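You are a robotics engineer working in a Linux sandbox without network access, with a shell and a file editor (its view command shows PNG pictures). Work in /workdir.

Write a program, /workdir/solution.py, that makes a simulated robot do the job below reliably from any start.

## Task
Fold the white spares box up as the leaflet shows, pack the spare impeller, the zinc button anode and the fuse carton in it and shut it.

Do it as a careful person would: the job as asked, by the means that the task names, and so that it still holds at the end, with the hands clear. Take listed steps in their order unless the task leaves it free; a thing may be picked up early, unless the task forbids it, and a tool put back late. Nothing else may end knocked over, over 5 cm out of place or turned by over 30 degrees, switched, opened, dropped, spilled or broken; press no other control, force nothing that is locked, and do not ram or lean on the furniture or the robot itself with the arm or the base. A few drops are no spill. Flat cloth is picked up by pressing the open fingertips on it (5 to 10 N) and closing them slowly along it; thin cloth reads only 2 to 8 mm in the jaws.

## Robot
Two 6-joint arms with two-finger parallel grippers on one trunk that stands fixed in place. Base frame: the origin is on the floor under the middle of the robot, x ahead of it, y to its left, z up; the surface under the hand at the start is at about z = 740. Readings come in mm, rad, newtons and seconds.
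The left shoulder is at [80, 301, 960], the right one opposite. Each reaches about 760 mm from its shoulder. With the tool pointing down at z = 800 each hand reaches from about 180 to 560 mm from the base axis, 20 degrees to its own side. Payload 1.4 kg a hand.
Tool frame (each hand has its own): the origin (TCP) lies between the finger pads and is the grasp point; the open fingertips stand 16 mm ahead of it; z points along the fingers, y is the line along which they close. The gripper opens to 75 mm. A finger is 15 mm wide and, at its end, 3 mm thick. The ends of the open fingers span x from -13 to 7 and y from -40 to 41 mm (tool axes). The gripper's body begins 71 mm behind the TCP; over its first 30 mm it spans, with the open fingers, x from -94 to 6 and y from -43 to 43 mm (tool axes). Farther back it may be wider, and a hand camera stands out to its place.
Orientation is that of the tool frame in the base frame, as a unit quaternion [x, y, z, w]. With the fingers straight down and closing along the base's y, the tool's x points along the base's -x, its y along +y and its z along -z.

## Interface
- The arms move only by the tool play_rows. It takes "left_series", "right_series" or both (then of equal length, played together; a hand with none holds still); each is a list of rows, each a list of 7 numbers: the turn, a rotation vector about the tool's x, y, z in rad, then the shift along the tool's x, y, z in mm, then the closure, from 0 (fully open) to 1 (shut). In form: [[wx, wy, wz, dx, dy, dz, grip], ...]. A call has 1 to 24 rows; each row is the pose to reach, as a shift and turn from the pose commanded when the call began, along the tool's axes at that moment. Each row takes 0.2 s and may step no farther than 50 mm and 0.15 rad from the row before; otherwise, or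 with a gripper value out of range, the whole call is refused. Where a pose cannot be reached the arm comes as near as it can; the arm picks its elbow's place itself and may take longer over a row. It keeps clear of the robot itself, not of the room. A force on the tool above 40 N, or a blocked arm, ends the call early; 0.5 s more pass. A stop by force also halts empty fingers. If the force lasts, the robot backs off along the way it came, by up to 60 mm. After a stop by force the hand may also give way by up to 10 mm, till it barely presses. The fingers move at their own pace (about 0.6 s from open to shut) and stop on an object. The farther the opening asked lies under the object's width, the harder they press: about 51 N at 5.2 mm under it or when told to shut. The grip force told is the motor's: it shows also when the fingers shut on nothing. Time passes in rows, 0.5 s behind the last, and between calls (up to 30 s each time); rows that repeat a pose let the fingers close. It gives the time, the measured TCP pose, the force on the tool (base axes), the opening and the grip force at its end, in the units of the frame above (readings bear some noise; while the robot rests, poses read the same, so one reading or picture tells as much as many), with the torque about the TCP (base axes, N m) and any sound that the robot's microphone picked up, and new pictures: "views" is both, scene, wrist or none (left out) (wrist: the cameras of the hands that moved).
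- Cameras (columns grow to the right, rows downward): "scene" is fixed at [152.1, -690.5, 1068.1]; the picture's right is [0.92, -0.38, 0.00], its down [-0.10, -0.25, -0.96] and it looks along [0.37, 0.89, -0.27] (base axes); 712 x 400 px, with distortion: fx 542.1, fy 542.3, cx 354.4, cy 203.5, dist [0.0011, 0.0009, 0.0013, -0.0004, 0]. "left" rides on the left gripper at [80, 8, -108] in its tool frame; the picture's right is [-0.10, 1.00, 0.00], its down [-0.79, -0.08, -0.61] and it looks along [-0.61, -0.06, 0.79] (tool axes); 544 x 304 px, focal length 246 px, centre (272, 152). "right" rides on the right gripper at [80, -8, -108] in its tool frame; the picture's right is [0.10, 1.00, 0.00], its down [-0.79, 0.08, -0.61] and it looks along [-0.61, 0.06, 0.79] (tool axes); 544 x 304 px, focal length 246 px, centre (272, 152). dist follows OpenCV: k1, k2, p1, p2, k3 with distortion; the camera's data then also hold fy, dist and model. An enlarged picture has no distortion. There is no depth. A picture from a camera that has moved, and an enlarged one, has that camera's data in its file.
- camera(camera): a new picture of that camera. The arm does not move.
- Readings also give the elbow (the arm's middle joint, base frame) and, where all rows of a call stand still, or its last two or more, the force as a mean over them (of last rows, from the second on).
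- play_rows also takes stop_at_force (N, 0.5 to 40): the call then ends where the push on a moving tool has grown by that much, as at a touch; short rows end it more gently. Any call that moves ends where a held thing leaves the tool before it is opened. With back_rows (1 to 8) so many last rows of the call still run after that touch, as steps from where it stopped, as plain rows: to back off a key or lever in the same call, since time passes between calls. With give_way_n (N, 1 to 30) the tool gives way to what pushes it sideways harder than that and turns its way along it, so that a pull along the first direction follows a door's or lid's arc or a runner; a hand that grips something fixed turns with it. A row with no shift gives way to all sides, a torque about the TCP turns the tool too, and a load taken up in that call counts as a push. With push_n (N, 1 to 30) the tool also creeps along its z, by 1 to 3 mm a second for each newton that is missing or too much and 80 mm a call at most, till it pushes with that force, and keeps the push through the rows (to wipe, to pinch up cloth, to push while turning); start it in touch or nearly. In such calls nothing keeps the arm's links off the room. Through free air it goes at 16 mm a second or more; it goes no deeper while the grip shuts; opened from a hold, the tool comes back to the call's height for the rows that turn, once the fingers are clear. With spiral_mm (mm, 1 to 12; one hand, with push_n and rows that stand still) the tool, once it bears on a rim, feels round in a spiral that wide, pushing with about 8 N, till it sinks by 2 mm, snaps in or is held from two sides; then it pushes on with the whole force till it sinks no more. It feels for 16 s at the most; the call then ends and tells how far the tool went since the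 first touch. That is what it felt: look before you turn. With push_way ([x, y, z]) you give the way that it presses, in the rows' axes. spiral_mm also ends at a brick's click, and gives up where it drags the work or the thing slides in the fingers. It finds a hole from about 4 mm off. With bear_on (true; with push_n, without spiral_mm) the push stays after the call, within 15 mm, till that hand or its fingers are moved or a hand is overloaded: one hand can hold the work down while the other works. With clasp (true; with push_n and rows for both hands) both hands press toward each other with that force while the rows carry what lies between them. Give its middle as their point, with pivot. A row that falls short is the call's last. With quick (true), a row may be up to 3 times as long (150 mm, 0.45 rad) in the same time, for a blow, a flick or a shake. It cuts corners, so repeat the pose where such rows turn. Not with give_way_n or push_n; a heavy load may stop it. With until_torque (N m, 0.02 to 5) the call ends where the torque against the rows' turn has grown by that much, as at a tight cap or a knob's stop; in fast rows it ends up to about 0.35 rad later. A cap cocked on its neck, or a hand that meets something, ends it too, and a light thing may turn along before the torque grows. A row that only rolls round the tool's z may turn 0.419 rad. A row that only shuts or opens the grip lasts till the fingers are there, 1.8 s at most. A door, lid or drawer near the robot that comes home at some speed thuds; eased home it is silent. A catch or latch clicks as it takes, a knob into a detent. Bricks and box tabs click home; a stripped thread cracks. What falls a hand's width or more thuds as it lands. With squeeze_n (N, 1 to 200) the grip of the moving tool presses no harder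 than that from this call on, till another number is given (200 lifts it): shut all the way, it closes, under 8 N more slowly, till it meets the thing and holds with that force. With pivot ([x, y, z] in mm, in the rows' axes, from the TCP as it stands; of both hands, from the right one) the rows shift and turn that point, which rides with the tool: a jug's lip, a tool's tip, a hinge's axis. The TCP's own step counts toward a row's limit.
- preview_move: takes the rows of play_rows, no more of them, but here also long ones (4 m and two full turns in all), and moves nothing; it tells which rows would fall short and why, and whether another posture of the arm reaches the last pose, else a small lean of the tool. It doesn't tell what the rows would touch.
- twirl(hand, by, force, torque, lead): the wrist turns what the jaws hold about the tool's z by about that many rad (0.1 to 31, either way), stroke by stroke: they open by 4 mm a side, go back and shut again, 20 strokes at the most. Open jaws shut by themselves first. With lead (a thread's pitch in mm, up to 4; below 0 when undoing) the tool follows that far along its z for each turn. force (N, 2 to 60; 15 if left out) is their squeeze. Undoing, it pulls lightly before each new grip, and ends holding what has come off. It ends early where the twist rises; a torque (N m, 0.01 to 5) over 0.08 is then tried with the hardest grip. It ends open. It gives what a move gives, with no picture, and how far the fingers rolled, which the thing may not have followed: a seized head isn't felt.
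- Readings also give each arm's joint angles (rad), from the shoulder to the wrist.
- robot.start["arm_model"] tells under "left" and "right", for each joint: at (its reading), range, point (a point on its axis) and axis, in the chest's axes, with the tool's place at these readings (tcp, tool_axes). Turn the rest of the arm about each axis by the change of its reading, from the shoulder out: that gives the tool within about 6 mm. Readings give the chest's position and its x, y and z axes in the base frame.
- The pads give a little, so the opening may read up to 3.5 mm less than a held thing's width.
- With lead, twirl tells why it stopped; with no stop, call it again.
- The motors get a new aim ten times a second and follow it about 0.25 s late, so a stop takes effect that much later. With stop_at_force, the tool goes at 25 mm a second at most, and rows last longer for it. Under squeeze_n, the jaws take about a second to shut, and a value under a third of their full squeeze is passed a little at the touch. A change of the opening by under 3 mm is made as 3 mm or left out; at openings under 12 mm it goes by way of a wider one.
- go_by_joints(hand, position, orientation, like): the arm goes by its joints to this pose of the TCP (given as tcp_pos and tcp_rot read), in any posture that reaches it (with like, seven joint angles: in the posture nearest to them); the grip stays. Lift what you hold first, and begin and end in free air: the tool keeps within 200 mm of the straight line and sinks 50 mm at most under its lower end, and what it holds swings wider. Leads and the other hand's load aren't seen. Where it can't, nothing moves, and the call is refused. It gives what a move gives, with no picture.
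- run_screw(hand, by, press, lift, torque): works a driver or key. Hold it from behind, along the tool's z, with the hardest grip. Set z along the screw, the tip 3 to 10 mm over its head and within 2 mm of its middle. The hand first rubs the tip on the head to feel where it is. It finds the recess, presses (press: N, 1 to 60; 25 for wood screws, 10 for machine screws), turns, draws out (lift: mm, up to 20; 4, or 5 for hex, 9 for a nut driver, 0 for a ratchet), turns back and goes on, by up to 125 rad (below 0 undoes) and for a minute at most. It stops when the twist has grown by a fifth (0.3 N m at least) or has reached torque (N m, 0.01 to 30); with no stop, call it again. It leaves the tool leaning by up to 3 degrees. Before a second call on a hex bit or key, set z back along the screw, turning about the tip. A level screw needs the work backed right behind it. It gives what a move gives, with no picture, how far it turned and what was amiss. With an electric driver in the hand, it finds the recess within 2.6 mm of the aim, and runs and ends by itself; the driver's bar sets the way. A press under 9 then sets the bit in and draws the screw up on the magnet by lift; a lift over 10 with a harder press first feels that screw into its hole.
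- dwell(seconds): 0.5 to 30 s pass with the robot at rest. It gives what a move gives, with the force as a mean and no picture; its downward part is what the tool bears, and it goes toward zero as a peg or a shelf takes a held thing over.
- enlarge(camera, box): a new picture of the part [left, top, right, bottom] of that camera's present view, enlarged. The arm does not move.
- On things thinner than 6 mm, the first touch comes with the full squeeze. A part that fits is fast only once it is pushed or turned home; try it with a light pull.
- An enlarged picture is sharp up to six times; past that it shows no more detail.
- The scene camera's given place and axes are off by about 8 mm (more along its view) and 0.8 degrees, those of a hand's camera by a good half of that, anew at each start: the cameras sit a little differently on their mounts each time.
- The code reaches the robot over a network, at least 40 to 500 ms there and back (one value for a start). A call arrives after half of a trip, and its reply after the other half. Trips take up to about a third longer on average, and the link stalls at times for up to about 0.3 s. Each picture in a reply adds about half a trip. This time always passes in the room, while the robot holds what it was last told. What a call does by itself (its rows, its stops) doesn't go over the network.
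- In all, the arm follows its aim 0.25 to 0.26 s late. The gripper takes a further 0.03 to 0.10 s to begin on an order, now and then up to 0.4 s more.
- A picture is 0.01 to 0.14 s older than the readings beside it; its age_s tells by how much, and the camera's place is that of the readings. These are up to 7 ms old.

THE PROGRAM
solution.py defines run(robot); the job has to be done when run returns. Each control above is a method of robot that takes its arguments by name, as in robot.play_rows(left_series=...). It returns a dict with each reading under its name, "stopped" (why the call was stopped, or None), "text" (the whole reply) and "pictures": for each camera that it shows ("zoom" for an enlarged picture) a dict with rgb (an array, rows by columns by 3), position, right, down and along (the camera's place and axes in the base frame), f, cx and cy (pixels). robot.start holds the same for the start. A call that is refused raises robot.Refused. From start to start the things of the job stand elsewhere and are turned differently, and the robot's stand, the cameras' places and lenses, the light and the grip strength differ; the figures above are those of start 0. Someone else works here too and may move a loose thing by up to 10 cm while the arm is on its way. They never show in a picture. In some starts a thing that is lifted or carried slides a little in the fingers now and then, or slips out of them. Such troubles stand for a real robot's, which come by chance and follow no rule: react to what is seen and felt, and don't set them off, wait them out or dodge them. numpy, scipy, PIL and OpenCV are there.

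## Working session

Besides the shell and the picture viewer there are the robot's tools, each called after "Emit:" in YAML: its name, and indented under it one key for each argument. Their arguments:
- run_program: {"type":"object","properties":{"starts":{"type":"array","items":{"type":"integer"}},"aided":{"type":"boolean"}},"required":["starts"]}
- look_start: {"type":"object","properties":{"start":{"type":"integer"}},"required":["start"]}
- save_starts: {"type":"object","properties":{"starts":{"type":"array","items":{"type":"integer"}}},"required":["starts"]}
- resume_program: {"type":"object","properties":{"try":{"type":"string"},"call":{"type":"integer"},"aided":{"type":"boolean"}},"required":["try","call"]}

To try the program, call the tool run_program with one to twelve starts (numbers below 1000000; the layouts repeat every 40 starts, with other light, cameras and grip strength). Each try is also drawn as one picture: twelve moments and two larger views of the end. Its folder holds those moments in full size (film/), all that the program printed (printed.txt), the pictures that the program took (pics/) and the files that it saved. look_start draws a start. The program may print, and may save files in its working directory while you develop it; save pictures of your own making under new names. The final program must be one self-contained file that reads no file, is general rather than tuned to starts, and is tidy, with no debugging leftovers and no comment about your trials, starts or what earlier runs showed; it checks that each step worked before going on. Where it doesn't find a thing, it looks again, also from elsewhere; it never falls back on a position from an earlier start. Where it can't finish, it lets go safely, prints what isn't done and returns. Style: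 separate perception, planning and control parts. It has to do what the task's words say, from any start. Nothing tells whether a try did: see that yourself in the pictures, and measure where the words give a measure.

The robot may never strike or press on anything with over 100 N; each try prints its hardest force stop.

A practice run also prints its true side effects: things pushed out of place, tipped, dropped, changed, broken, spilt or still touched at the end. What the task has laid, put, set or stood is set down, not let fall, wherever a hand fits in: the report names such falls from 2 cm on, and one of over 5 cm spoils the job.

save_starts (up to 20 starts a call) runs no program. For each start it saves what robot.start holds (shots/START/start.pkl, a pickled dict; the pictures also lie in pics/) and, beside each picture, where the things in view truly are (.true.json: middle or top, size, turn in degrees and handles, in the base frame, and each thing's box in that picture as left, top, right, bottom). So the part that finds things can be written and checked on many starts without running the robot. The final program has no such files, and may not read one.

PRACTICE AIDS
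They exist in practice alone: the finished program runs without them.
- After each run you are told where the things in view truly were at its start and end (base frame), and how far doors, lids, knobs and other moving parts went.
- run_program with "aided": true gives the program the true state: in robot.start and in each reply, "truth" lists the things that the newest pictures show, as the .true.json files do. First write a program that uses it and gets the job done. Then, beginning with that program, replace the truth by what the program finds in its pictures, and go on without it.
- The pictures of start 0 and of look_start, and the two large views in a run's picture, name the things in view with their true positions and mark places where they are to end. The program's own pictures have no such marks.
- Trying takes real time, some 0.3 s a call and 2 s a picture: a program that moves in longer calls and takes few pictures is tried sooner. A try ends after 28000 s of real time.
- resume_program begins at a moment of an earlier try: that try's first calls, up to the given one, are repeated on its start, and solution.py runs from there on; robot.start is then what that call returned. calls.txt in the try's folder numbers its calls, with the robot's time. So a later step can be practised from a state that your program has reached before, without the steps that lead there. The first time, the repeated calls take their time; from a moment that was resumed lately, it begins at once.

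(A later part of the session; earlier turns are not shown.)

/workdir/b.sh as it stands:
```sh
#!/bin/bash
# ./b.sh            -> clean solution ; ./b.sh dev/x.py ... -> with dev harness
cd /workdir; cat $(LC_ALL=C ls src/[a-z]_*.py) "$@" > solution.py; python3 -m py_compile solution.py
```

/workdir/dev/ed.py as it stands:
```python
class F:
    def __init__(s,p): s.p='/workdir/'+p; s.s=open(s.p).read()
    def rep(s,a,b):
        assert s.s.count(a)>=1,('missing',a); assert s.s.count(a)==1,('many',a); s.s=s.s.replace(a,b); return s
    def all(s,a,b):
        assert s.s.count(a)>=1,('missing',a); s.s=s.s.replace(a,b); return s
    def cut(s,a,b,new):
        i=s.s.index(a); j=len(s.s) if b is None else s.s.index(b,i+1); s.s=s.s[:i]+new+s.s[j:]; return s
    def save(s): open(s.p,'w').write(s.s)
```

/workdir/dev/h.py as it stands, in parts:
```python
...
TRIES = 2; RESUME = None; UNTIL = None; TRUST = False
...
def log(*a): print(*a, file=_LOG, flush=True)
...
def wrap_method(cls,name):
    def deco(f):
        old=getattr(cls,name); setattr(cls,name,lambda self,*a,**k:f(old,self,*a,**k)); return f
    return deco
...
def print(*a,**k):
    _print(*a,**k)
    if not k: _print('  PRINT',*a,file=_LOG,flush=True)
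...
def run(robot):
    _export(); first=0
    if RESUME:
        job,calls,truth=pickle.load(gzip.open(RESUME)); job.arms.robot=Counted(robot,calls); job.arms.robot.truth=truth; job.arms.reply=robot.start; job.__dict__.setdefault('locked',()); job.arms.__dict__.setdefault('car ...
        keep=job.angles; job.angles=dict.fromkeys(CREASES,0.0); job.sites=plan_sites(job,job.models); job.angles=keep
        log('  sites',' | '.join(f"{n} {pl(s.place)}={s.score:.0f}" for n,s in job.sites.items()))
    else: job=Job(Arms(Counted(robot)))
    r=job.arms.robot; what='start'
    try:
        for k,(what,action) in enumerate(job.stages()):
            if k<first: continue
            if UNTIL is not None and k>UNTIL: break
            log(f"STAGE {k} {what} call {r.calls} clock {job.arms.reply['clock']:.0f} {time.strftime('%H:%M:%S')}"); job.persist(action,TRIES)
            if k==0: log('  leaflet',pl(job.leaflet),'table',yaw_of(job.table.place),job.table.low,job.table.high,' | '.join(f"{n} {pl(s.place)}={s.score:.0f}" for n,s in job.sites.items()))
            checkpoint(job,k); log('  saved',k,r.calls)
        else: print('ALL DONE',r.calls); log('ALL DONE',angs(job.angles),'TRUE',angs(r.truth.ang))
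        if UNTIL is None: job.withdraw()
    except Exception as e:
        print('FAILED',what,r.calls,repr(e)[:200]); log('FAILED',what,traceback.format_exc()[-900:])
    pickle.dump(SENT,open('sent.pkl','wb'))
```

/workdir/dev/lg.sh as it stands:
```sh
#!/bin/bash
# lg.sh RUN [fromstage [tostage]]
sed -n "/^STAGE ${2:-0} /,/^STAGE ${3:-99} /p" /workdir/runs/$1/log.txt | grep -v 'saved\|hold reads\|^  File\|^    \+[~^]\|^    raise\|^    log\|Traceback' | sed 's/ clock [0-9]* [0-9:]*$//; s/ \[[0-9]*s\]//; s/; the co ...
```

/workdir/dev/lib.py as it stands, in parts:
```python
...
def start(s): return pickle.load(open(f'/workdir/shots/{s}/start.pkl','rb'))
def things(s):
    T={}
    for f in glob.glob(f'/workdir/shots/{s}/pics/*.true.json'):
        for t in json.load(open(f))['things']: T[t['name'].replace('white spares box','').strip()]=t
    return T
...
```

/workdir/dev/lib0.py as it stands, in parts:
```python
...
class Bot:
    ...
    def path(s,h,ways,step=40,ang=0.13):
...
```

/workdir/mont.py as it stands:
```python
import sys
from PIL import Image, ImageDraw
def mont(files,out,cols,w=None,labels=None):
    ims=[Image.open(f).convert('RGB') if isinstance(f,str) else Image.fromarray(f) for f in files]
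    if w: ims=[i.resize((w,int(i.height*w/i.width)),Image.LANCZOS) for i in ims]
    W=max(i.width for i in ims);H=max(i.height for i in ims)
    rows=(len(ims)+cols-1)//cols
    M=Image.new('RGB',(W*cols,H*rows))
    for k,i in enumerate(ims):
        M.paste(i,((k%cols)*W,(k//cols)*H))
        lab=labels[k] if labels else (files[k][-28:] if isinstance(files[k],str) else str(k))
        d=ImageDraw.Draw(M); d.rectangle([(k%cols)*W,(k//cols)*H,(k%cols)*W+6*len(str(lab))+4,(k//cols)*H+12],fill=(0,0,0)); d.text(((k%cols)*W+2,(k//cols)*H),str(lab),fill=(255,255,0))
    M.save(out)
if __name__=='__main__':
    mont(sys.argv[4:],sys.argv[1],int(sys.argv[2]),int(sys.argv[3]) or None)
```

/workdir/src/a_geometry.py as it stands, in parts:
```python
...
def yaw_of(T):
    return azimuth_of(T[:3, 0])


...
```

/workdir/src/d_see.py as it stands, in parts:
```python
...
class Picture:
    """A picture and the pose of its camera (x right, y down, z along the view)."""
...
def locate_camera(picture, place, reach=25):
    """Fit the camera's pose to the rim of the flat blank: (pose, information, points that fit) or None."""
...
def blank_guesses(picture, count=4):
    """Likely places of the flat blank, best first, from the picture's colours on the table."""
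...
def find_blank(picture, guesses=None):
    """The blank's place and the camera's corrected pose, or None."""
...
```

View /workdir/tmp.png

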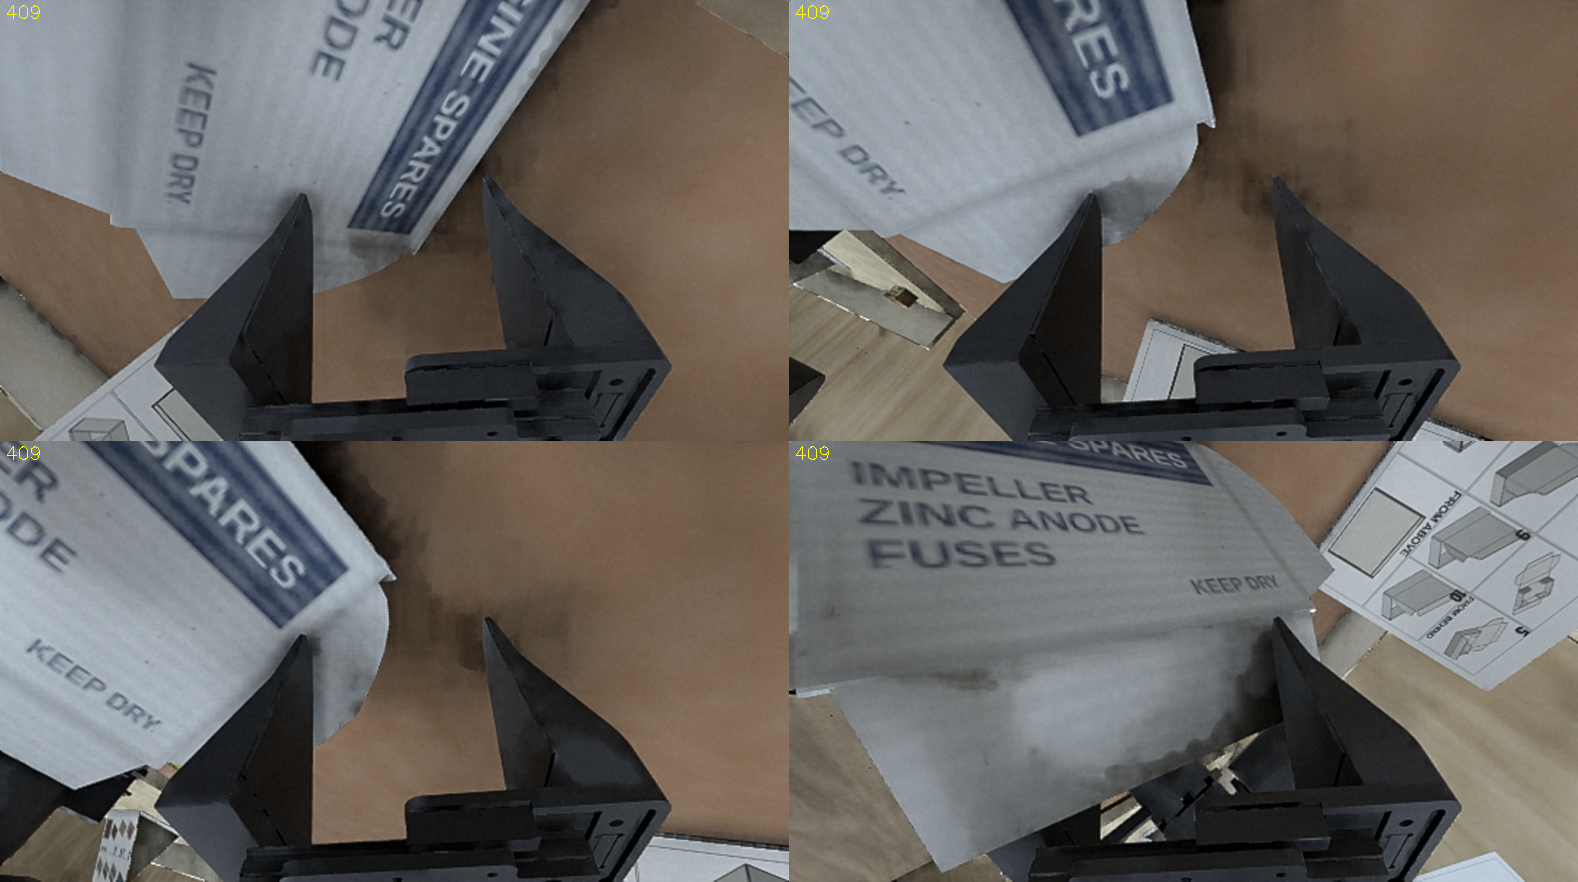

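```bash
cd /workdir && cat dev/lib.py; cat > /tmp/t1.py <<'EOF'
import sys; sys.path.insert(0,'/workdir/dev')
from lib import *
from PIL import Image
import json
def load(f):
    d=json.load(open(f+'.json')); d['rgb']=np.array(Image.open(f+'.png').convert('RGB')); return Picture(d,'scene')
for f in ('runs/066_start47/pics/003_scene','runs/066_start41/pics/002_scene','runs/066_start47/pics/000_scene','runs/066_start41/pics/000_scene'):
    p=load('/workdir/'+f)
    for g in blank_guesses(p):
        fit=locate_camera(p,g,14); print(f[9:16],np.round([*g[:2,3],yaw_of(g)]),fit and fit[2])
    r=find_blank(p); print('  ->',r and np.round([*r[0][:2,3],yaw_of(r[0])]))
EOF
python3 /tmp/t1.py; cat runs/066_start47/calls.txt | head; cat runs/066_start47/log.txt | head
```

```text
import sys,pickle,json,glob,os,numpy as np,cv2
_G={'__name__':'sol'}; exec(compile(''.join(open(f).read() for f in sorted(glob.glob('/workdir/src/[a-z]_*.py'))),'src','exec'),_G); globals().update({k:v for k,v in _G.items() if not k.startswith('__')})
np.set_printoptions(precision=2,suppress=True,linewidth=200)
def start(s): return pickle.load(open(f'/workdir/shots/{s}/start.pkl','rb'))
def things(s):
    T={}
    for f in glob.glob(f'/workdir/shots/{s}/pics/*.true.json'):
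        for t in json.load(open(f))['things']: T[t['name'].replace('white spares box','').strip()]=t
    return T
def loadpic(f):
    c=json.load(open(f.replace('.png','.json'))); c['rgb']=cv2.imread(f)[:,:,::-1]; return Picture(c,os.path.basename(f)[4:-4])
import types as _t,gzip
_m=_t.ModuleType('sol'); _m.__dict__.update(_G); sys.modules['sol']=_m
class Truth: pass
_m.Truth=Truth
for _k,_v in list(_G.items()):
    if isinstance(_v,type) and not _v.__module__.startswith(('scipy','numpy')): _v.__module__='sol'
def stage(run,k): return pickle.load(gzip.open(f'/workdir/runs/{run}/stage{k:02d}.pkl.gz'))
def rec(f): return pickle.load(gzip.open(f))
start47 [696.  84.  -5.] None
start47 [714. 204. 165.] None
start47 [ 612. -822.   90.] None
start47 [ 480. -822.  -90.] 119
  -> [ 504. -852.  -89.]
start41 [ 516. -792.  -85.] 116
start41 [1038.  348.  180.] None
start41 [ 648. -792.   90.] None
start41 [1044.  222.    0.] None
  -> [ 504. -816.  -86.]
start47 [348. 162. 170.] 175
start47 [330.  42. -10.] None
start47 [ 462. -540.  100.] None
start47 [ 342. -564.  -85.] None
  -> [343. 161. 173.]
start41 [450. 156. 160.] 288
start41 [402.  42. -20.] None
start41 [ 306. -744.  120.] None
start41 [ 330. -744.  105.] None
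  -> [449. 143. 160.]
1 5.0 s play_rows
2 5.1 s camera
STAGE 0 look over the table call 0 clock 0 11:08:59
  PRINT FAILED look over the table 2 Trouble('the left camera cannot make out the flat box')
FAILED look over the table py", line 2376, in persist
    return action(again)
  File "solution.py", line 2562, in <lambda>
    yield "look over the table", lambda again: self.survey()
                                               ~~~~~~~~~~~^^
  File "solution.py", line 2282, in survey
    pictures[hand] = self.calibrate(hand, 6)
                     ~~~~~~~~~~~~~~^^^^^^^^^
```

```bash
cd /workdir && python3 mont.py tmp.png 2 520 runs/066_start47/pics/003_scene.png runs/066_start41/pics/002_scene.png runs/066_start47/pics/000_scene.png runs/066_start41/pics/000_scene.png && grep -o '"position[^]]*]' runs/066_start47/pics/003_scene.json runs/066_start41/pics/002_scene.json | tr -d ' \n'
```

```text
runs/066_start47/pics/003_scene.json:"position":[54.6,1110.9,1751.5]runs/066_start41/pics/002_scene.json:"position":[210.5,1082.8,1587.6]
```

View /workdir/tmp.png

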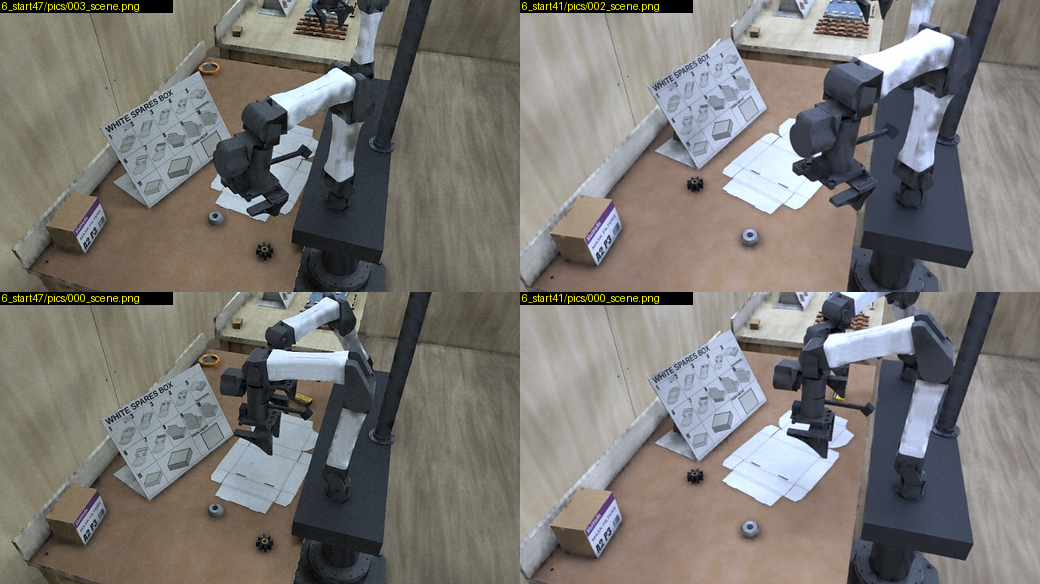

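```bash
cd /workdir && dev/lg.sh 066_start69 0 | head -24; python3 -c "
import sys; sys.path.insert(0,'dev')
from lib import *
print({k:v['centre'] for k,v in things(29).items() if 'carton' in k}); L=pickle.load(open('layouts.pkl','rb')); print(L[29]['o'])
for s in range(40):
    T=things(s); print(s,[ (k[5:8],round(T[k]['centre'][0]),round(T[k]['centre'][1])) for k in ('fuse carton','spare impeller','zinc button anode') if k in T and (T[k]['centre'][0]<260 or abs(T[k]['centre'][1])>520)],[k for k in ('fuse carton','spare impeller','zinc button anode') if k not in T],end='; ')
"; echo; dev/lg.sh 066_start68 1 | head -60
```

```text
STAGE 0 look over the table call 0
  calibrate left 2-16 (292,-213,-55.0) true (294,-216,-54.8) misfit 0.71 tips True
  calibrate right 24-38 (289,-215,-55.0) true (294,-216,-54.8) misfit 0.75 tips True
  spares 49 r
  spares 51 r
  spares 53 r
  spares 55 l impeller(303,37,0.0) err[-2.7 -0.3]
  spares 57 r
  spares 59 l anode(566,-13,0.0) err[-1.1  0.5]
  spares 61 r anode(567,-12,0.0) err[-0.6  1.5]
  spares 63 r
  spares 65 r
  spares 67 l anode(565,-10,0.0) err[-2.6  4. ]
  spares 69 l
  spares 71 r
  spares 73 l impeller(306,40,0.0) err[0.3 2.7]
  spares 75 l anode(563,-6,0.0) err[-4.6  7. ]
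  spares 77 l
  spares 79 l
  PRINT FAILED look over the table 79 Trouble('the carton is not to be found')
    return action(again)
    yield "look over the table", lambda again: self.survey()
    self.find_spare(name)
sol.Trouble: the carton is not to be found
{}
(-44, np.float64(136.53210931870683), np.float64(-361.1478359582035), np.float64(738.8521640417965))
0 [(' im', 280, 553)] []; 1 [] []; 2 [('but', 379, 529)] []; 3 [] []; 4 [] []; 5 [] []; 6 [('car', 259, -348)] []; 7 [(' im', 236, 454)] []; 8 [] []; 9 [('but', 359, 543)] []; 10 [] []; 11 [] []; 12 [] []; 13 [] []; 14 [(' im', 250, 466), ('but', 430, 540)] []; 15 [(' im', 251, 411)] []; 16 [(' im', 325, 523)] []; 17 [] []; 18 [] []; 19 [] []; 20 [(' im', 489, 546), ('but', 224, 421)] []; 21 [] []; 22 [] []; 23 [] []; 24 [(' im', 529, 576)] []; 25 [] []; 26 [] []; 27 [] []; 28 [] ['zinc button anode']; 29 [] ['fuse carton']; 30 [] []; 31 [] []; 32 [] []; 33 [] []; 34 [] []; 35 [] []; 36 [] []; 37 [] []; 38 [] []; 39 [] []; 
STAGE 1 lay the flat box within reach call 55
  spares 57 r carton(307,-372,70.5) err[ 2.9 -0.8]
  spares 60 r carton(307,-374,70.5) err[ 2.9 -2.8]
  grasp carton 64 ('right', '(308,-371,70.5)', 0, '->', '(308,-498,141.3)', 44.7)
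  spares 72 l impeller(340,292,0.0) err[ 0.1 -1.2]
  spares 77 l impeller(342,292,0.0) err[ 1.6 -0.7]
  grasp impeller 81 ('left', '(339,293,178.5)', 0, '->', '(327,439,-152.6)', 48.7)
  spares 88 l anode(252,301,0.0) err[ 1.5 -2.4]
  spares 93 l anode(250,298,0.0) err[-0.5 -4.9]
  spares 98 l anode(252,306,0.0) err[2.  3.1]
  spares 102 l anode(250,299,0.0) err[-0.5 -4.4]
  spares 106 l anode(251,306,0.0) err[1.  2.6]
  spares 112 l anode(250,298,0.0) err[-0.5 -5.9]
  PRINT A try failed, as the anode does not show clearly
  look 117 l1 (287,14,-158.1) mis 0.75 d0.8  err(1.8,-0.4,-0.2) 
  spares 119 l anode(252,302,0.0) err[ 1.5 -1.4]
  spares 123 l anode(250,299,0.0) err[ 0.  -4.4]
  spares 129 l anode(252,308,0.0) err[2.  4.1]
  spares 133 l anode(250,296,0.0) err[ 0.  -6.9]
  spares 136 l anode(252,309,0.0) err[2.5 5.6]
  spares 140 l anode(250,298,0.0) err[ 0.  -5.4]
  PRINT A try failed, as the anode does not show clearly
  look 143 l1 (287,14,-157.7) mis 0.75 d0.8  err(1.0,0.0,0.1) 
  spares 145 l anode(252,302,0.0) err[ 2.  -0.9]
  spares 149 l anode(250,298,0.0) err[ 0.5 -5.9]
  spares 154 l anode(254,310,0.0) err[4.  6.1]
   TEXT 155 left OOR: row 11 (row 11: meets the robot's body; short by 1.0 mm and 0.07 rad)
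  PRINT A try failed, as the left arm cannot get there
  PRINT FAILED lay the flat box within reach 155 Trouble('all tries have failed')
sol.Trouble: all tries have failed
```

```bash
cd /workdir && sed -n '/^class Calibration/,$p' src/b_arm.py; cat dev/vs.py
```

```text
class Calibration:
    """Fits both arms' models, and the places where the flat blank has lain, to sightings of the blank."""

    def __init__(self, models):
        self.models, self.fingertips = models, {}
        self.sightings = {hand: [] for hand in HANDS}
        self.guesses, self.shifts = [], []

    def new_place(self, guess):
        self.guesses.append(np.array([*guess[:2, 3], yaw_of(guess)]))
        self.shifts.append(np.zeros(3))

    def place(self, index=-1, shifts=None):
        shifts = self.shifts if shifts is None else shifts
        return on_table(*(self.guesses[index] + shifts[index] * (14, 14, 1.2)))

    def add(self, hand, q, camera, information):
        """Take in a camera's pose in the frame of the blank at its latest place."""
        noise = np.linalg.inv(information) + np.diag(np.r_[[0.5] * 3, np.radians([0.15] * 3)] ** 2)
        self.sightings[hand].append((q, camera, np.linalg.cholesky(np.linalg.inv(noise)).T, len(self.guesses) - 1))

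    def misfit(self, hand, u, shifts):
        model = self.models[hand]
        x = model.usual + u * model.SPREAD
        mount, out = model.camera_mount(x), [u]
        places = [self.place(i, shifts) for i in range(len(shifts))]
        for q, camera, root, index in self.sightings[hand]:
            D = inverse(places[index] @ camera) @ model.tool(q, x) @ mount
            out.append(root @ np.r_[D[:3, 3], cv2.Rodrigues(D[:3, :3])[0].ravel()])
        if self.fingertips.get(hand):
            lens, pixels = self.fingertips[hand]
            out.append((lens.project(SEEN_TIPS, mount)[0] - pixels).ravel() / 0.4)
        return np.concatenate(out)

    def solve(self, rounds=3):
        """Refit everything; returns the remaining misfit in units of its noise."""
        n = len(ArmModel.SPREAD)
        u = np.concatenate([(m.x - m.usual) / m.SPREAD for m in map(self.models.get, HANDS)] + self.shifts)
        for _ in range(rounds):
            shared = np.arange(2 * n, len(u))
            H, g, left = np.zeros((len(u), len(u))), np.zeros(len(u)), []
            H[shared, shared], g[shared] = 1.0, u[shared]
            for k, hand in enumerate(HANDS):
                own = np.r_[k * n + np.arange(n), shared]
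                r, *moved = (self.misfit(hand, w[:n], w[n:].reshape(-1, 3))
                             for w in u[own] + np.vstack([np.zeros(len(own)), 1e-4 * np.eye(len(own))]))
                J, weight = (np.array(moved) - r).T / 1e-4, 1 / np.sqrt(1 + (r / 2.5) ** 2)
                H[np.ix_(own, own)] += J.T @ (J * weight[:, None])
                g[own] += J.T @ (weight * r)
                left += list(r[n:])
            u = u - np.linalg.solve(H, g)
        for k, model in enumerate(map(self.models.get, HANDS)):
            model.x = model.usual + u[k * n:(k + 1) * n] * model.SPREAD
        self.shifts = list(u[2 * n:].reshape(-1, 3))
        return float(np.sqrt(np.mean(np.square(left))))


import sys; sys.path.insert(0,'/workdir/dev')
from tl import *
ims=[]
for c in sys.argv[2:]:
    R=rec(f'runs/{sys.argv[1]}/spare{int(c):04d}.pkl.gz'); p=R['pic']; p.classes=R['pal'][p.camera].classes(p.rgb)
    masked=p.blind|p.covered(box_hulls(R['place'],R['angles']),3); sp=spot_spares(p,masked)
    print(c,{n:(round(v[0],2),v[1][:2,3].round()) for n,v in sp.items()},{n:v[0][:2].round() for n,v in R['true'].items()})
    for n,v in sp.items():
        f,pl=fit_spare(p,masked,n,v[1]); print('   ',n,round(f,2),pl[:2,3].round(),p.clear(carry(pl,1.15*SPARES[n].hull)).mean())
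    ims.append(np.hstack([p.rgb,(np.dstack([p.classes['dark'],p.classes['grey'],masked*0.6])*255).astype(np.uint8)]))
cv2.imwrite('tmp.png',np.vstack(ims)[:,:,::-1])
```

```bash
cd /workdir && python3 dev/vs.py 066_start68 149 154; python3 - <<'EOF'
import sys,glob; sys.path.insert(0,'/workdir')
from mont import mont
import cv2
a=cv2.imread('tmp.png')[:,:544,::-1]
f=sorted(glob.glob('runs/066_start69/pics/0[4-7]*_right.png'))
mont([a[:304].copy(),a[304:].copy(),'runs/066_start69/pics/000_scene.png']+f[:9],'tmp.png',4,380)
EOF
```

```text
149 {'anode': (0.81, array([248., 298.]))} {'impeller': array([329., 436.]), 'anode': array([250., 303.]), 'carton': array([ 308., -497.])}
    anode 0.8 [250. 298.] 1.0
154 {'impeller': (0.55, array([324., 426.])), 'anode': (0.83, array([252., 306.]))} {'impeller': array([329., 436.]), 'anode': array([250., 303.]), 'carton': array([ 308., -497.])}
    impeller 0.35 [328. 437.] 0.5
    anode 0.77 [254. 310.] 1.0
```

View /workdir/tmp.png

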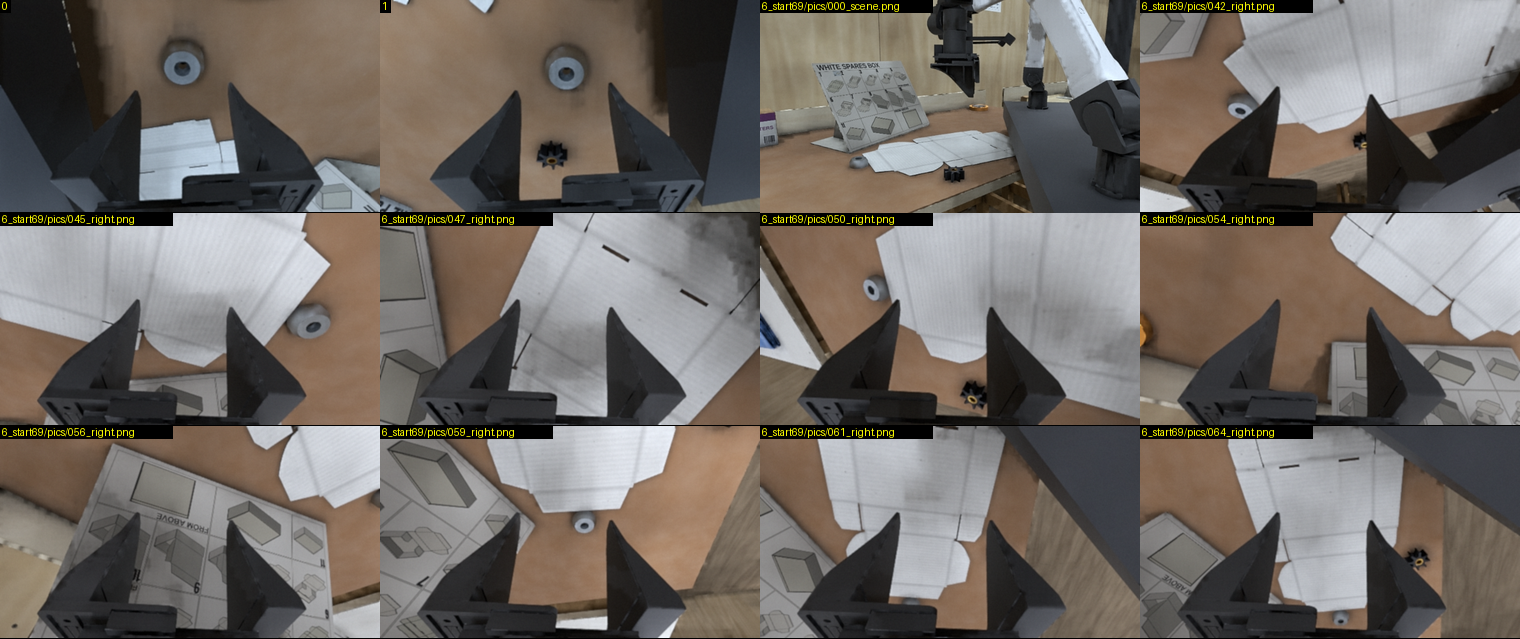

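```bash
cd /workdir && dev/lg.sh 066_start48 10 | head -22; echo; dev/lg.sh 066_start43 19 | head -22; echo;  dev/lg.sh 066_start54 19 | head -24; echo; dev/lg.sh 066_start55 19 | head -24; echo; grep -B4 -A4 blocked runs/066_start61/log.txt | cut -c1-170 | head -14
```

```text
STAGE 10 raise the front wall call 268
  script hold_floor 269-275 w0.0
  look 277 r1 (409,-37,9.1) mis 1.00 d0.8 f=0 err(0.1,2.4,0.1) f:0/0
  script raise_front 277-287 w40.0
  look 289 r1 (407,-38,9.5) mis 1.36 d0.8 f=39 err(-2.3,1.9,0.6) f:39/38
STAGE 11 lock the inner wall call 289
   TEXT 297 stopped in row 4 (right hand): the held thing left the tool
   TEXT 299 stopped in row 2 (right hand): the held thing left the tool
   TEXT 301 stopped in row 6 (right hand): the held thing left the tool
  script roll_over 289-303 w29.1
   TEXT 304 stopped in row 1 (right hand): the held thing left the tool
   TEXT 305 stopped in row 8 (left hand): the arm was blocked (hand on something outside)
  script squeeze_wall 303-305 w29.1
  PRINT A try failed, as stopped in row 8 (left hand): the arm was blocked (hand on something outside)
  look 324 l4 (410,-42,9.3) mis 0.92 d0.9 f=46 top=65 in=18 err(-0.2,-2.2,0.2) f:46/47 top:65/54 in:18/28
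  script hold_floor 324-331 w0.0
  look 333 r1 (409,-38,9.3) mis 1.28 d0.8 f=45 err(-0.7,2.6,0.0) f:45/47 top:66/54 in:18/28
  script roll_over 333-342 w29.3
  script squeeze_wall 342-343 w0.0
  PRINT A try failed, as the right jaws read 0.0 mm where they should hold card
  look 361 l4 (409,-40,9.4) mis 1.12 d1.0 f=21 top=78 in=26 err(-0.3,-0.2,0.2) f:21/21 top:78/73 in:26/30 fE-:83/87 bE-:91/87
  script hold_floor 361-365 w0.0

STAGE 19 shut the box call 456
  look 463 l2 (416,-138,-5.7) mis 0.83 d0.6 b=28 lid=5 flap=73 err(0.4,-0.5,-0.1) b:28/30 lid:5/1 flap:73/73
  script stop_in_front 463-467 w0.0
  script bring_lid_over 467-476 w0.0
  script tuck_flap 476-483 w0.0
  look 490 l1 (417,-135,-5.9) mis 0.99 d0.9 lid=92 err(1.1,-2.8,0.1) lid:92/94 flap:62/85 bE-:86/90
  PRINT A try failed, as the lid does not stay shut
  look 494 l1 (418,-134,-5.9) mis 1.33 d0.8  err(1.7,-1.2,0.1) flap:62/85 bE-:85/90
  look 499 l2 (418,-134,-5.8) mis 1.10 d0.6 b=87 lid=92 flap=61 err(2.3,-1.0,0.2) b:87/88 lid:92/94 flap:61/85 bE-:86/90
  script stop_in_front 499-505 w0.0
  script bring_lid_over 505-512 w0.0
  script tuck_flap 512-519 w0.0
  look 526 l1 (416,-135,-5.9) mis 1.00 d0.9 lid=93 err(0.8,-3.0,-0.1) lid:93/95 bE-:86/90
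  PRINT ALL DONE 526
ALL DONE f=90 top=90 in=90 b=88 lid=93 flap=88 s+=90 fE+=90 bE+=86 w+=87 s-=90 fE-=90 bE-=86 w-=91 TRUE f=90 top=89 in=90 b=88 lid=95 flap=85 s+=89 fE+=90 bE+=90 w+=90 s-

STAGE 19 shut the box call 498
  look 502 r2 (405,178,-173.9) mis 0.96 d0.6 b=27 lid=3 flap=75 err(-0.7,0.2,0.0) b:27/28 lid:3/1 flap:75/73
  script stop_in_front 502-506 w0.0
  script bring_lid_over 506-514 w0.0
  script tuck_flap 514-521 w0.0
  look 548 l2 (407,173,-173.7) mis 0.97 d0.7 lid=45 err(0.1,2.5,-0.1) lid:45/42 flap:103/73 bE+:80/86
  PRINT A try failed, as the lid does not stay shut
  look 552 l1 (407,173,-173.6) mis 0.97 d0.9  err(0.5,2.7,-0.0) lid:50/42 flap:95/73 bE+:80/86
  look 557 r2 (404,175,-172.8) mis 1.23 d0.8 b=51 lid=42 flap=100 err(3.2,0.2,0.8) b:51/49 lid:42/42 flap:100/73 bE+:81/86
  script stop_in_front 557-563 w0.0
  script bring_lid_over 563-569 w0.0
  script tuck_flap 569-576 w0.0
  look 600 l1 (407,172,-172.8) mis 1.48 d0.9 lid=78 err(1.4,2.1,-0.1) lid:78/44 flap:112/73 bE+:82/87 w+:84/89
  PRINT A try failed, as the lid does not stay shut
  look 603 l1 (409,173,-172.6) mis 1.44 d0.8  err(0.3,1.9,0.1) lid:79/44 flap:113/73 bE+:82/87 w+:83/89
  look 614 r4 (408,182,-173.3) mis 1.67 d0.5 b=40 lid=65 flap=109 err(-0.9,-7.9,-0.5) b:40/50 lid:65/44 flap:109/73 bE+:81/87 bE-:82/87
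  script stop_in_front 614-620 w0.0
  script bring_lid_over 620-628 w0.0
  script tuck_flap 628-635 w0.0
  look 654 l1 (409,169,-172.3) mis 1.40 d0.9 lid=55 err(-0.3,1.8,-0.2) lid:55/53 flap:113/25 bE+:81/87
  PRINT A try failed, as the lid does not stay shut
  PRINT FAILED shut the box 654 Trouble('all tries have failed')
sol.Trouble: all tries have failed


STAGE 19 shut the box call 479
  look 486 l2 (429,-143,-4.4) mis 0.82 d0.6 b=20 lid=14 flap=74 err(0.8,-0.5,0.2) b:20/20 lid:14/14 flap:74/72 w+:84/89
  script stop_in_front 486-492 w0.0
  script bring_lid_over 492-501 w0.0
  script tuck_flap 501-508 w0.0
  look 531 l1 (418,-133,-6.7) mis 0.93 d0.9 lid=57 err(0.0,-1.3,-0.2) lid:57/56 flap:87/83 w+:84/89 bE-:85/89
  PRINT A try failed, as the lid does not stay shut
  look 546 l4 (418,-119,-5.4) mis 2.61 d0.4  err(-0.9,7.0,1.0) b:68/50 lid:60/43 flap:92/64 bE+:83/87 bE-:81/86 w-:94/89
  look 556 l4 (419,-122,-6.1) mis 1.57 d0.5 b=55 lid=66 flap=102 err(0.5,3.7,0.3) b:55/50 lid:66/43 flap:102/64 bE+:83/87 w+:84/89 bE-:81/86 w-:97/89
  script stop_in_front 556-561 w0.0
  script bring_lid_over 561-568 w0.0
  script tuck_flap 568-575 w0.0
  look 592 l2 (422,-78,-9.2) mis 1.20 d0.6 lid=69 err(0.9,1.7,0.7) b:40/23 lid:69/68 bE+:85/101 w+:85/89 bE-:83/101 w-:106/90
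  PRINT A try failed, as the lid does not stay shut
   tight route left -7 597
  look 610 l4 (421,-78,-10.0) mis 1.69 d0.4  err(-0.4,1.8,-0.1) b:36/23 lid:73/68 flap:70/64 bE+:85/101 bE-:84/101 w-:109/90
  look 620 l4 (423,-72,-10.9) mis 2.29 d0.5 b=31 lid=75 flap=75 err(0.1,8.3,-1.0) b:31/23 lid:75/68 flap:75/64 bE+:85/101 bE-:81/101 w-:102/90
  script stop_in_front 620-626 w0.0
  script bring_lid_over 626-633 w0.0
  script tuck_flap 633-640 w0.0
  look 663 l1 (422,-80,-9.8) mis 1.11 d0.9 lid=101 err(0.3,-0.7,0.2) lid:101/109 flap:88/68 w+:86/109 bE-:81/172 w-:102/109
  PRINT A try failed, as the lid does not stay shut
  PRINT FAILED shut the box 663 Trouble('all tries have failed')
sol.Trouble: all tries have failed

  spares 56 l anode(416,496,0.0) err[1.6 1.1]
  grasp anode 60 ('left', '(414,495,-151.2)', 0, '->', '(408,578,-141.3)', 47.2)
  look 69 r1 (506,72,33.1) mis 0.59 d0.9  [1s] err(0.6,1.6,0.4) 
  script drag 69-74 w0.0
   TEXT 81 stopped in row 21 (right hand): the arm was blocked (hand on something outside); the commanded pose is now the measured one
  script drag 74-81 w0.0
  PRINT A try failed, as stopped in row 21 (right hand): the arm was blocked (hand on something outside); the commanded pose is now the measured one
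  look 92 l2 (480,34,22.3) mis 0.55 d0.6  [4s] err(0.6,0.3,-0.0) 
  look 94 r1 (480,33,22.4) mis 0.69 d0.8  [1s] err(0.6,-0.9,0.1) 
  script drag 94-99 w0.0
  script drag 99-110 w0.0
```

```bash
cd /workdir && cat > /tmp/e3.py <<'EOF'
import sys; sys.path.insert(0,'/workdir/dev')
from ed import F
F('dev/h.py').rep('''        job,calls,truth=pickle.load(gzip.open(RESUME));''','''        opts=[(f,pickle.load(gzip.open(f))) for f in ['/workdir/runs/%s/stage%02d.pkl.gz'%x for x in RESUME]]
        name,(job,calls,truth)=min(opts,key=lambda o:abs(o[1][0].arms.reply['clock']-robot.start['clock'])+100*np.abs(np.array(o[1][0].arms.reply['left_joint angles'])-robot.start['left_joint angles']).sum())
        log('resumed',name); job.__dict__.setdefault('packed',set())
        pass;''').rep("int(RESUME.split('stage')","int(name.split('stage')").save()
EOF
python3 /tmp/e3.py; grep "saved 18" runs/066_start5[45]/log.txt runs/066_start43/log.txt; cat > dev/r.py <<'EOF'
RESUME=[('066_start54',18),('066_start55',18)]; TRIES=1; UNTIL=19
@wrap_method(Worker,'perform')
def _pf(old,j,s):
    if s.name=='bring_lid_over': PEEK[:]=[['scene','left','right'],['back','lid','flap','wing+','wing-'],[j.lid_hand,j.front_hand]]
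    old(j,s)
EOF
./b.sh dev/h.py dev/r.py
```

```text
runs/066_start54/log.txt:  saved 18 498
runs/066_start55/log.txt:  saved 18 479
runs/066_start43/log.txt:  saved 18 456
```

Emit:
resume_program:
  try: "066_start54"
  call: 498
  aided: true

```text
start 54: the program ran to its end; ended at 1608 s after 69 calls; force stops 0; side effects: none; picture: runs/067_start54/film.png
truly, at the start (base frame, mm): white spares box middle [296.0, 214.0, 741.0], turned 172.0 degrees; spare impeller middle [250.0, 466.0, 751.0], turned -64.0 degrees; white spares box inside top [296.0, 213.0, 743.0], turned 172.0 degrees; zinc button anode middle [430.0, 540.0, 750.0], turned 163.0 degrees; fuse carton middle [349.0, -258.0, 750.0], turned -70.0 degrees; white spares box lid middle [267.0, 15.0, 741.0], turned to 0.0 degrees (shut 90.0, open 0.0); white spares box right front ear middle [190.0, 334.0, 741.0], turned to -0.0 degrees (shut 90.0, open 0.0); white spares box lid flap middle [253.0, -77.0, 741.0], turned to 0.0 degrees (shut 90.0, open 0.0); white spares box wall top middle [316.0, 346.0, 741.0], turned to -0.0 degrees (shut 90.0, open 0.0); white spares box inner wall middle [320.0, 375.0, 741.0], turned to -0.0 degrees (shut 90.0, open 0.0); white spares box front wall middle [311.0, 317.0, 741.0], turned to -0.0 degrees (shut 90.0, open 0.0); white spares box left lid wing middle [378.0, -4.0, 741.0], turned to 0.0 degrees (shut 90.0, open 0.0); white spares box back wall middle [281.0, 112.0, 741.0], turned to -0.0 degrees (shut 90.0, open 0.0); white spares box right lid wing middle [156.0, 28.0, 741.0], turned to 0.0 degrees (shut 90.0, open 0.0); white spares box right side middle [175.0, 232.0, 741.0], turned to 0.0 degrees (shut 90.0,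 open 0.0); white spares box left back ear middle [403.0, 95.0, 741.0], turned to 0.0 degrees (shut 90.0, open 0.0)
truly, at the end (base frame, mm): white spares box wall top middle [394.0, 242.0, 795.0], turned to 88.9 degrees (shut 90.0, open 0.0); white spares box front wall middle [393.0, 245.0, 768.0], turned to 89.5 degrees (shut 90.0, open 0.0); white spares box inner wall middle [394.0, 238.0, 769.0], turned to 90.3 degrees (shut 90.0, open 0.0); white spares box lid flap middle [395.0, 234.0, 768.0], turned to 85.8 degrees (shut 90.0, open 0.0); white spares box lid middle [403.0, 162.0, 792.0], turned to 94.0 degrees (shut 90.0, open 0.0); white spares box right lid wing middle [311.0, 154.0, 772.0], turned to 89.0 degrees (shut 90.0, open 0.0); white spares box right side middle [306.0, 158.0, 768.0], turned to 89.6 degrees (shut 90.0, open 0.0); white spares box left side middle [498.0, 180.0, 768.0], turned to 89.6 degrees (shut 90.0, open 0.0); white spares box back wall middle [411.0, 92.0, 768.0], turned to 87.7 degrees (shut 90.0, open 0.0); box leaflet middle [625.0, 275.0, 873.0], turned -81.0 degrees
truly, parts that move: white spares box lid turns from 90 (shut) to 0 (open) degrees: 0 at the start, -0.3 to 94 on the way, 94 at the end; white spares box right front ear turns from 90 (shut) to 0 (open) degrees: -0 at the start, -40.6 to 145.7 on the way, 89.6 at the end; white spares box lid flap turns from 90 (shut) to 0 (open) degrees: 0 at the start, -16.5 to 123 on the way, 85.8 at the end; white spares box wall top turns from 90 (shut) to 0 (open) degrees: -0 at the start, -0 to 98.2 on the way, 88.9 at the end; white spares box inner wall turns from 90 (shut) to 0 (open) degrees: -0 at the start, -0.1 to 110.4 on the way, 90.3 at the end; white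 spares box front wall turns from 90 (shut) to 0 (open) degrees: -0 at the start, -0.1 to 90.5 on the way, 89.5 at the end; white spares box left lid wing turns from 90 (shut) to 0 (open) degrees: 0 at the start, 0 to 149.8 on the way, 88.8 at the end; white spares box back wall turns from 90 (shut) to 0 (open) degrees: -0 at the start, -0.7 to 90.5 on the way, 87.7 at the end
ALL DONE 567
```

Emit:
resume_program:
  try: "066_start55"
  call: 479
  aided: true

```text
start 55: the program ran to its end; ended at 1555 s after 72 calls; force stops 1, the hardest at 40 N; side effects: none; picture: runs/068_start55/film.png
truly, at the start (base frame, mm): white spares box middle [313.0, 9.0, 741.0], turned -2.0 degrees; spare impeller middle [251.0, 411.0, 751.0], turned 81.0 degrees; white spares box inside top [313.0, 11.0, 743.0], turned -2.0 degrees; zinc button anode middle [447.0, 291.0, 750.0], turned 150.0 degrees; fuse carton middle [347.0, -368.0, 750.0], turned 78.0 degrees; white spares box lid flap middle [324.0, 304.0, 741.0], turned to 0.0 degrees (shut 90.0, open 0.0); white spares box lid middle [321.0, 210.0, 741.0], turned to 0.0 degrees (shut 90.0, open 0.0); white spares box front wall middle [309.0, -94.0, 741.0], turned to -0.0 degrees (shut 90.0, open 0.0); white spares box wall top middle [308.0, -124.0, 741.0], turned to -0.0 degrees (shut 90.0, open 0.0); white spares box right lid wing middle [433.0, 209.0, 741.0], turned to 0.0 degrees (shut 90.0, open 0.0); white spares box left front ear middle [186.0, -88.0, 741.0], turned to -0.0 degrees (shut 90.0, open 0.0); white spares box inner wall middle [307.0, -153.0, 741.0], turned to -0.0 degrees (shut 90.0, open 0.0); white spares box left side middle [190.0, 14.0, 741.0], turned to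 0.0 degrees (shut 90.0, open 0.0); white spares box left lid wing middle [209.0, 218.0, 741.0], turned to 0.0 degrees (shut 90.0, open 0.0); white spares box back wall middle [317.0, 112.0, 741.0], turned to -0.0 degrees (shut 90.0, open 0.0); white spares box right front ear middle [432.0, -98.0, 741.0], turned to -0.0 degrees (shut 90.0, open 0.0)
truly, at the end (base frame, mm): white spares box left lid wing middle [339.0, -127.0, 771.0], turned to 88.9 degrees (shut 90.0, open 0.0); white spares box left side middle [335.0, -131.0, 768.0], turned to 89.7 degrees (shut 90.0, open 0.0); white spares box lid middle [432.0, -132.0, 792.0], turned to 94.5 degrees (shut 90.0, open 0.0); white spares box wall top middle [425.0, -212.0, 795.0], turned to 88.9 degrees (shut 90.0, open 0.0); white spares box back wall middle [437.0, -61.0, 768.0], turned to 87.7 degrees (shut 90.0, open 0.0); white spares box lid flap middle [426.0, -204.0, 767.0], turned to 85.2 degrees (shut 90.0, open 0.0); white spares box inner wall middle [425.0, -208.0, 769.0], turned to 90.3 degrees (shut 90.0, open 0.0); white spares box front wall middle [425.0, -215.0, 768.0], turned to 89.5 degrees (shut 90.0, open 0.0); white spares box right side middle [527.0, -146.0, 768.0], turned to 89.7 degrees (shut 90.0, open 0.0); box leaflet middle [678.0, -46.0, 873.0], turned -84.0 degrees
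truly, parts that move: white spares box lid flap turns from 90 (shut) to 0 (open) degrees: 0 at the start, -15.1 to 121.6 on the way, 85.2 at the end; white spares box lid turns from 90 (shut) to 0 (open) degrees: 0 at the start, -0.3 to 94.5 on the way, 94.5 at the end; white spares box front wall turns from 90 (shut) to 0 (open) degrees: -0 at the start, -0.1 to 90.5 on the way, 89.5 at the end; white spares box wall top turns from 90 (shut) to 0 (open) degrees: -0 at the start, -0 to 98.2 on the way, 88.9 at the end; white spares box right lid wing turns from 90 (shut) to 0 (open) degrees: 0 at the start, 0 to 149.3 on the way, 89.1 at the end; white spares box left front ear turns from 90 (shut) to 0 (open) degrees: -0 at the start, -29.6 to 145.9 on the way, 89.6 at the end; white spares box inner wall turns from 90 (shut) to 0 (open) degrees: -0 at the start, -0.1 to 108.8 on the way, 90.3 at the end; white spares box left side turns from 90 (shut) to 0 (open) degrees: 0 at the start, 0 to 146.9 on the way, 89.7 at the end
ALL DONE 551
```

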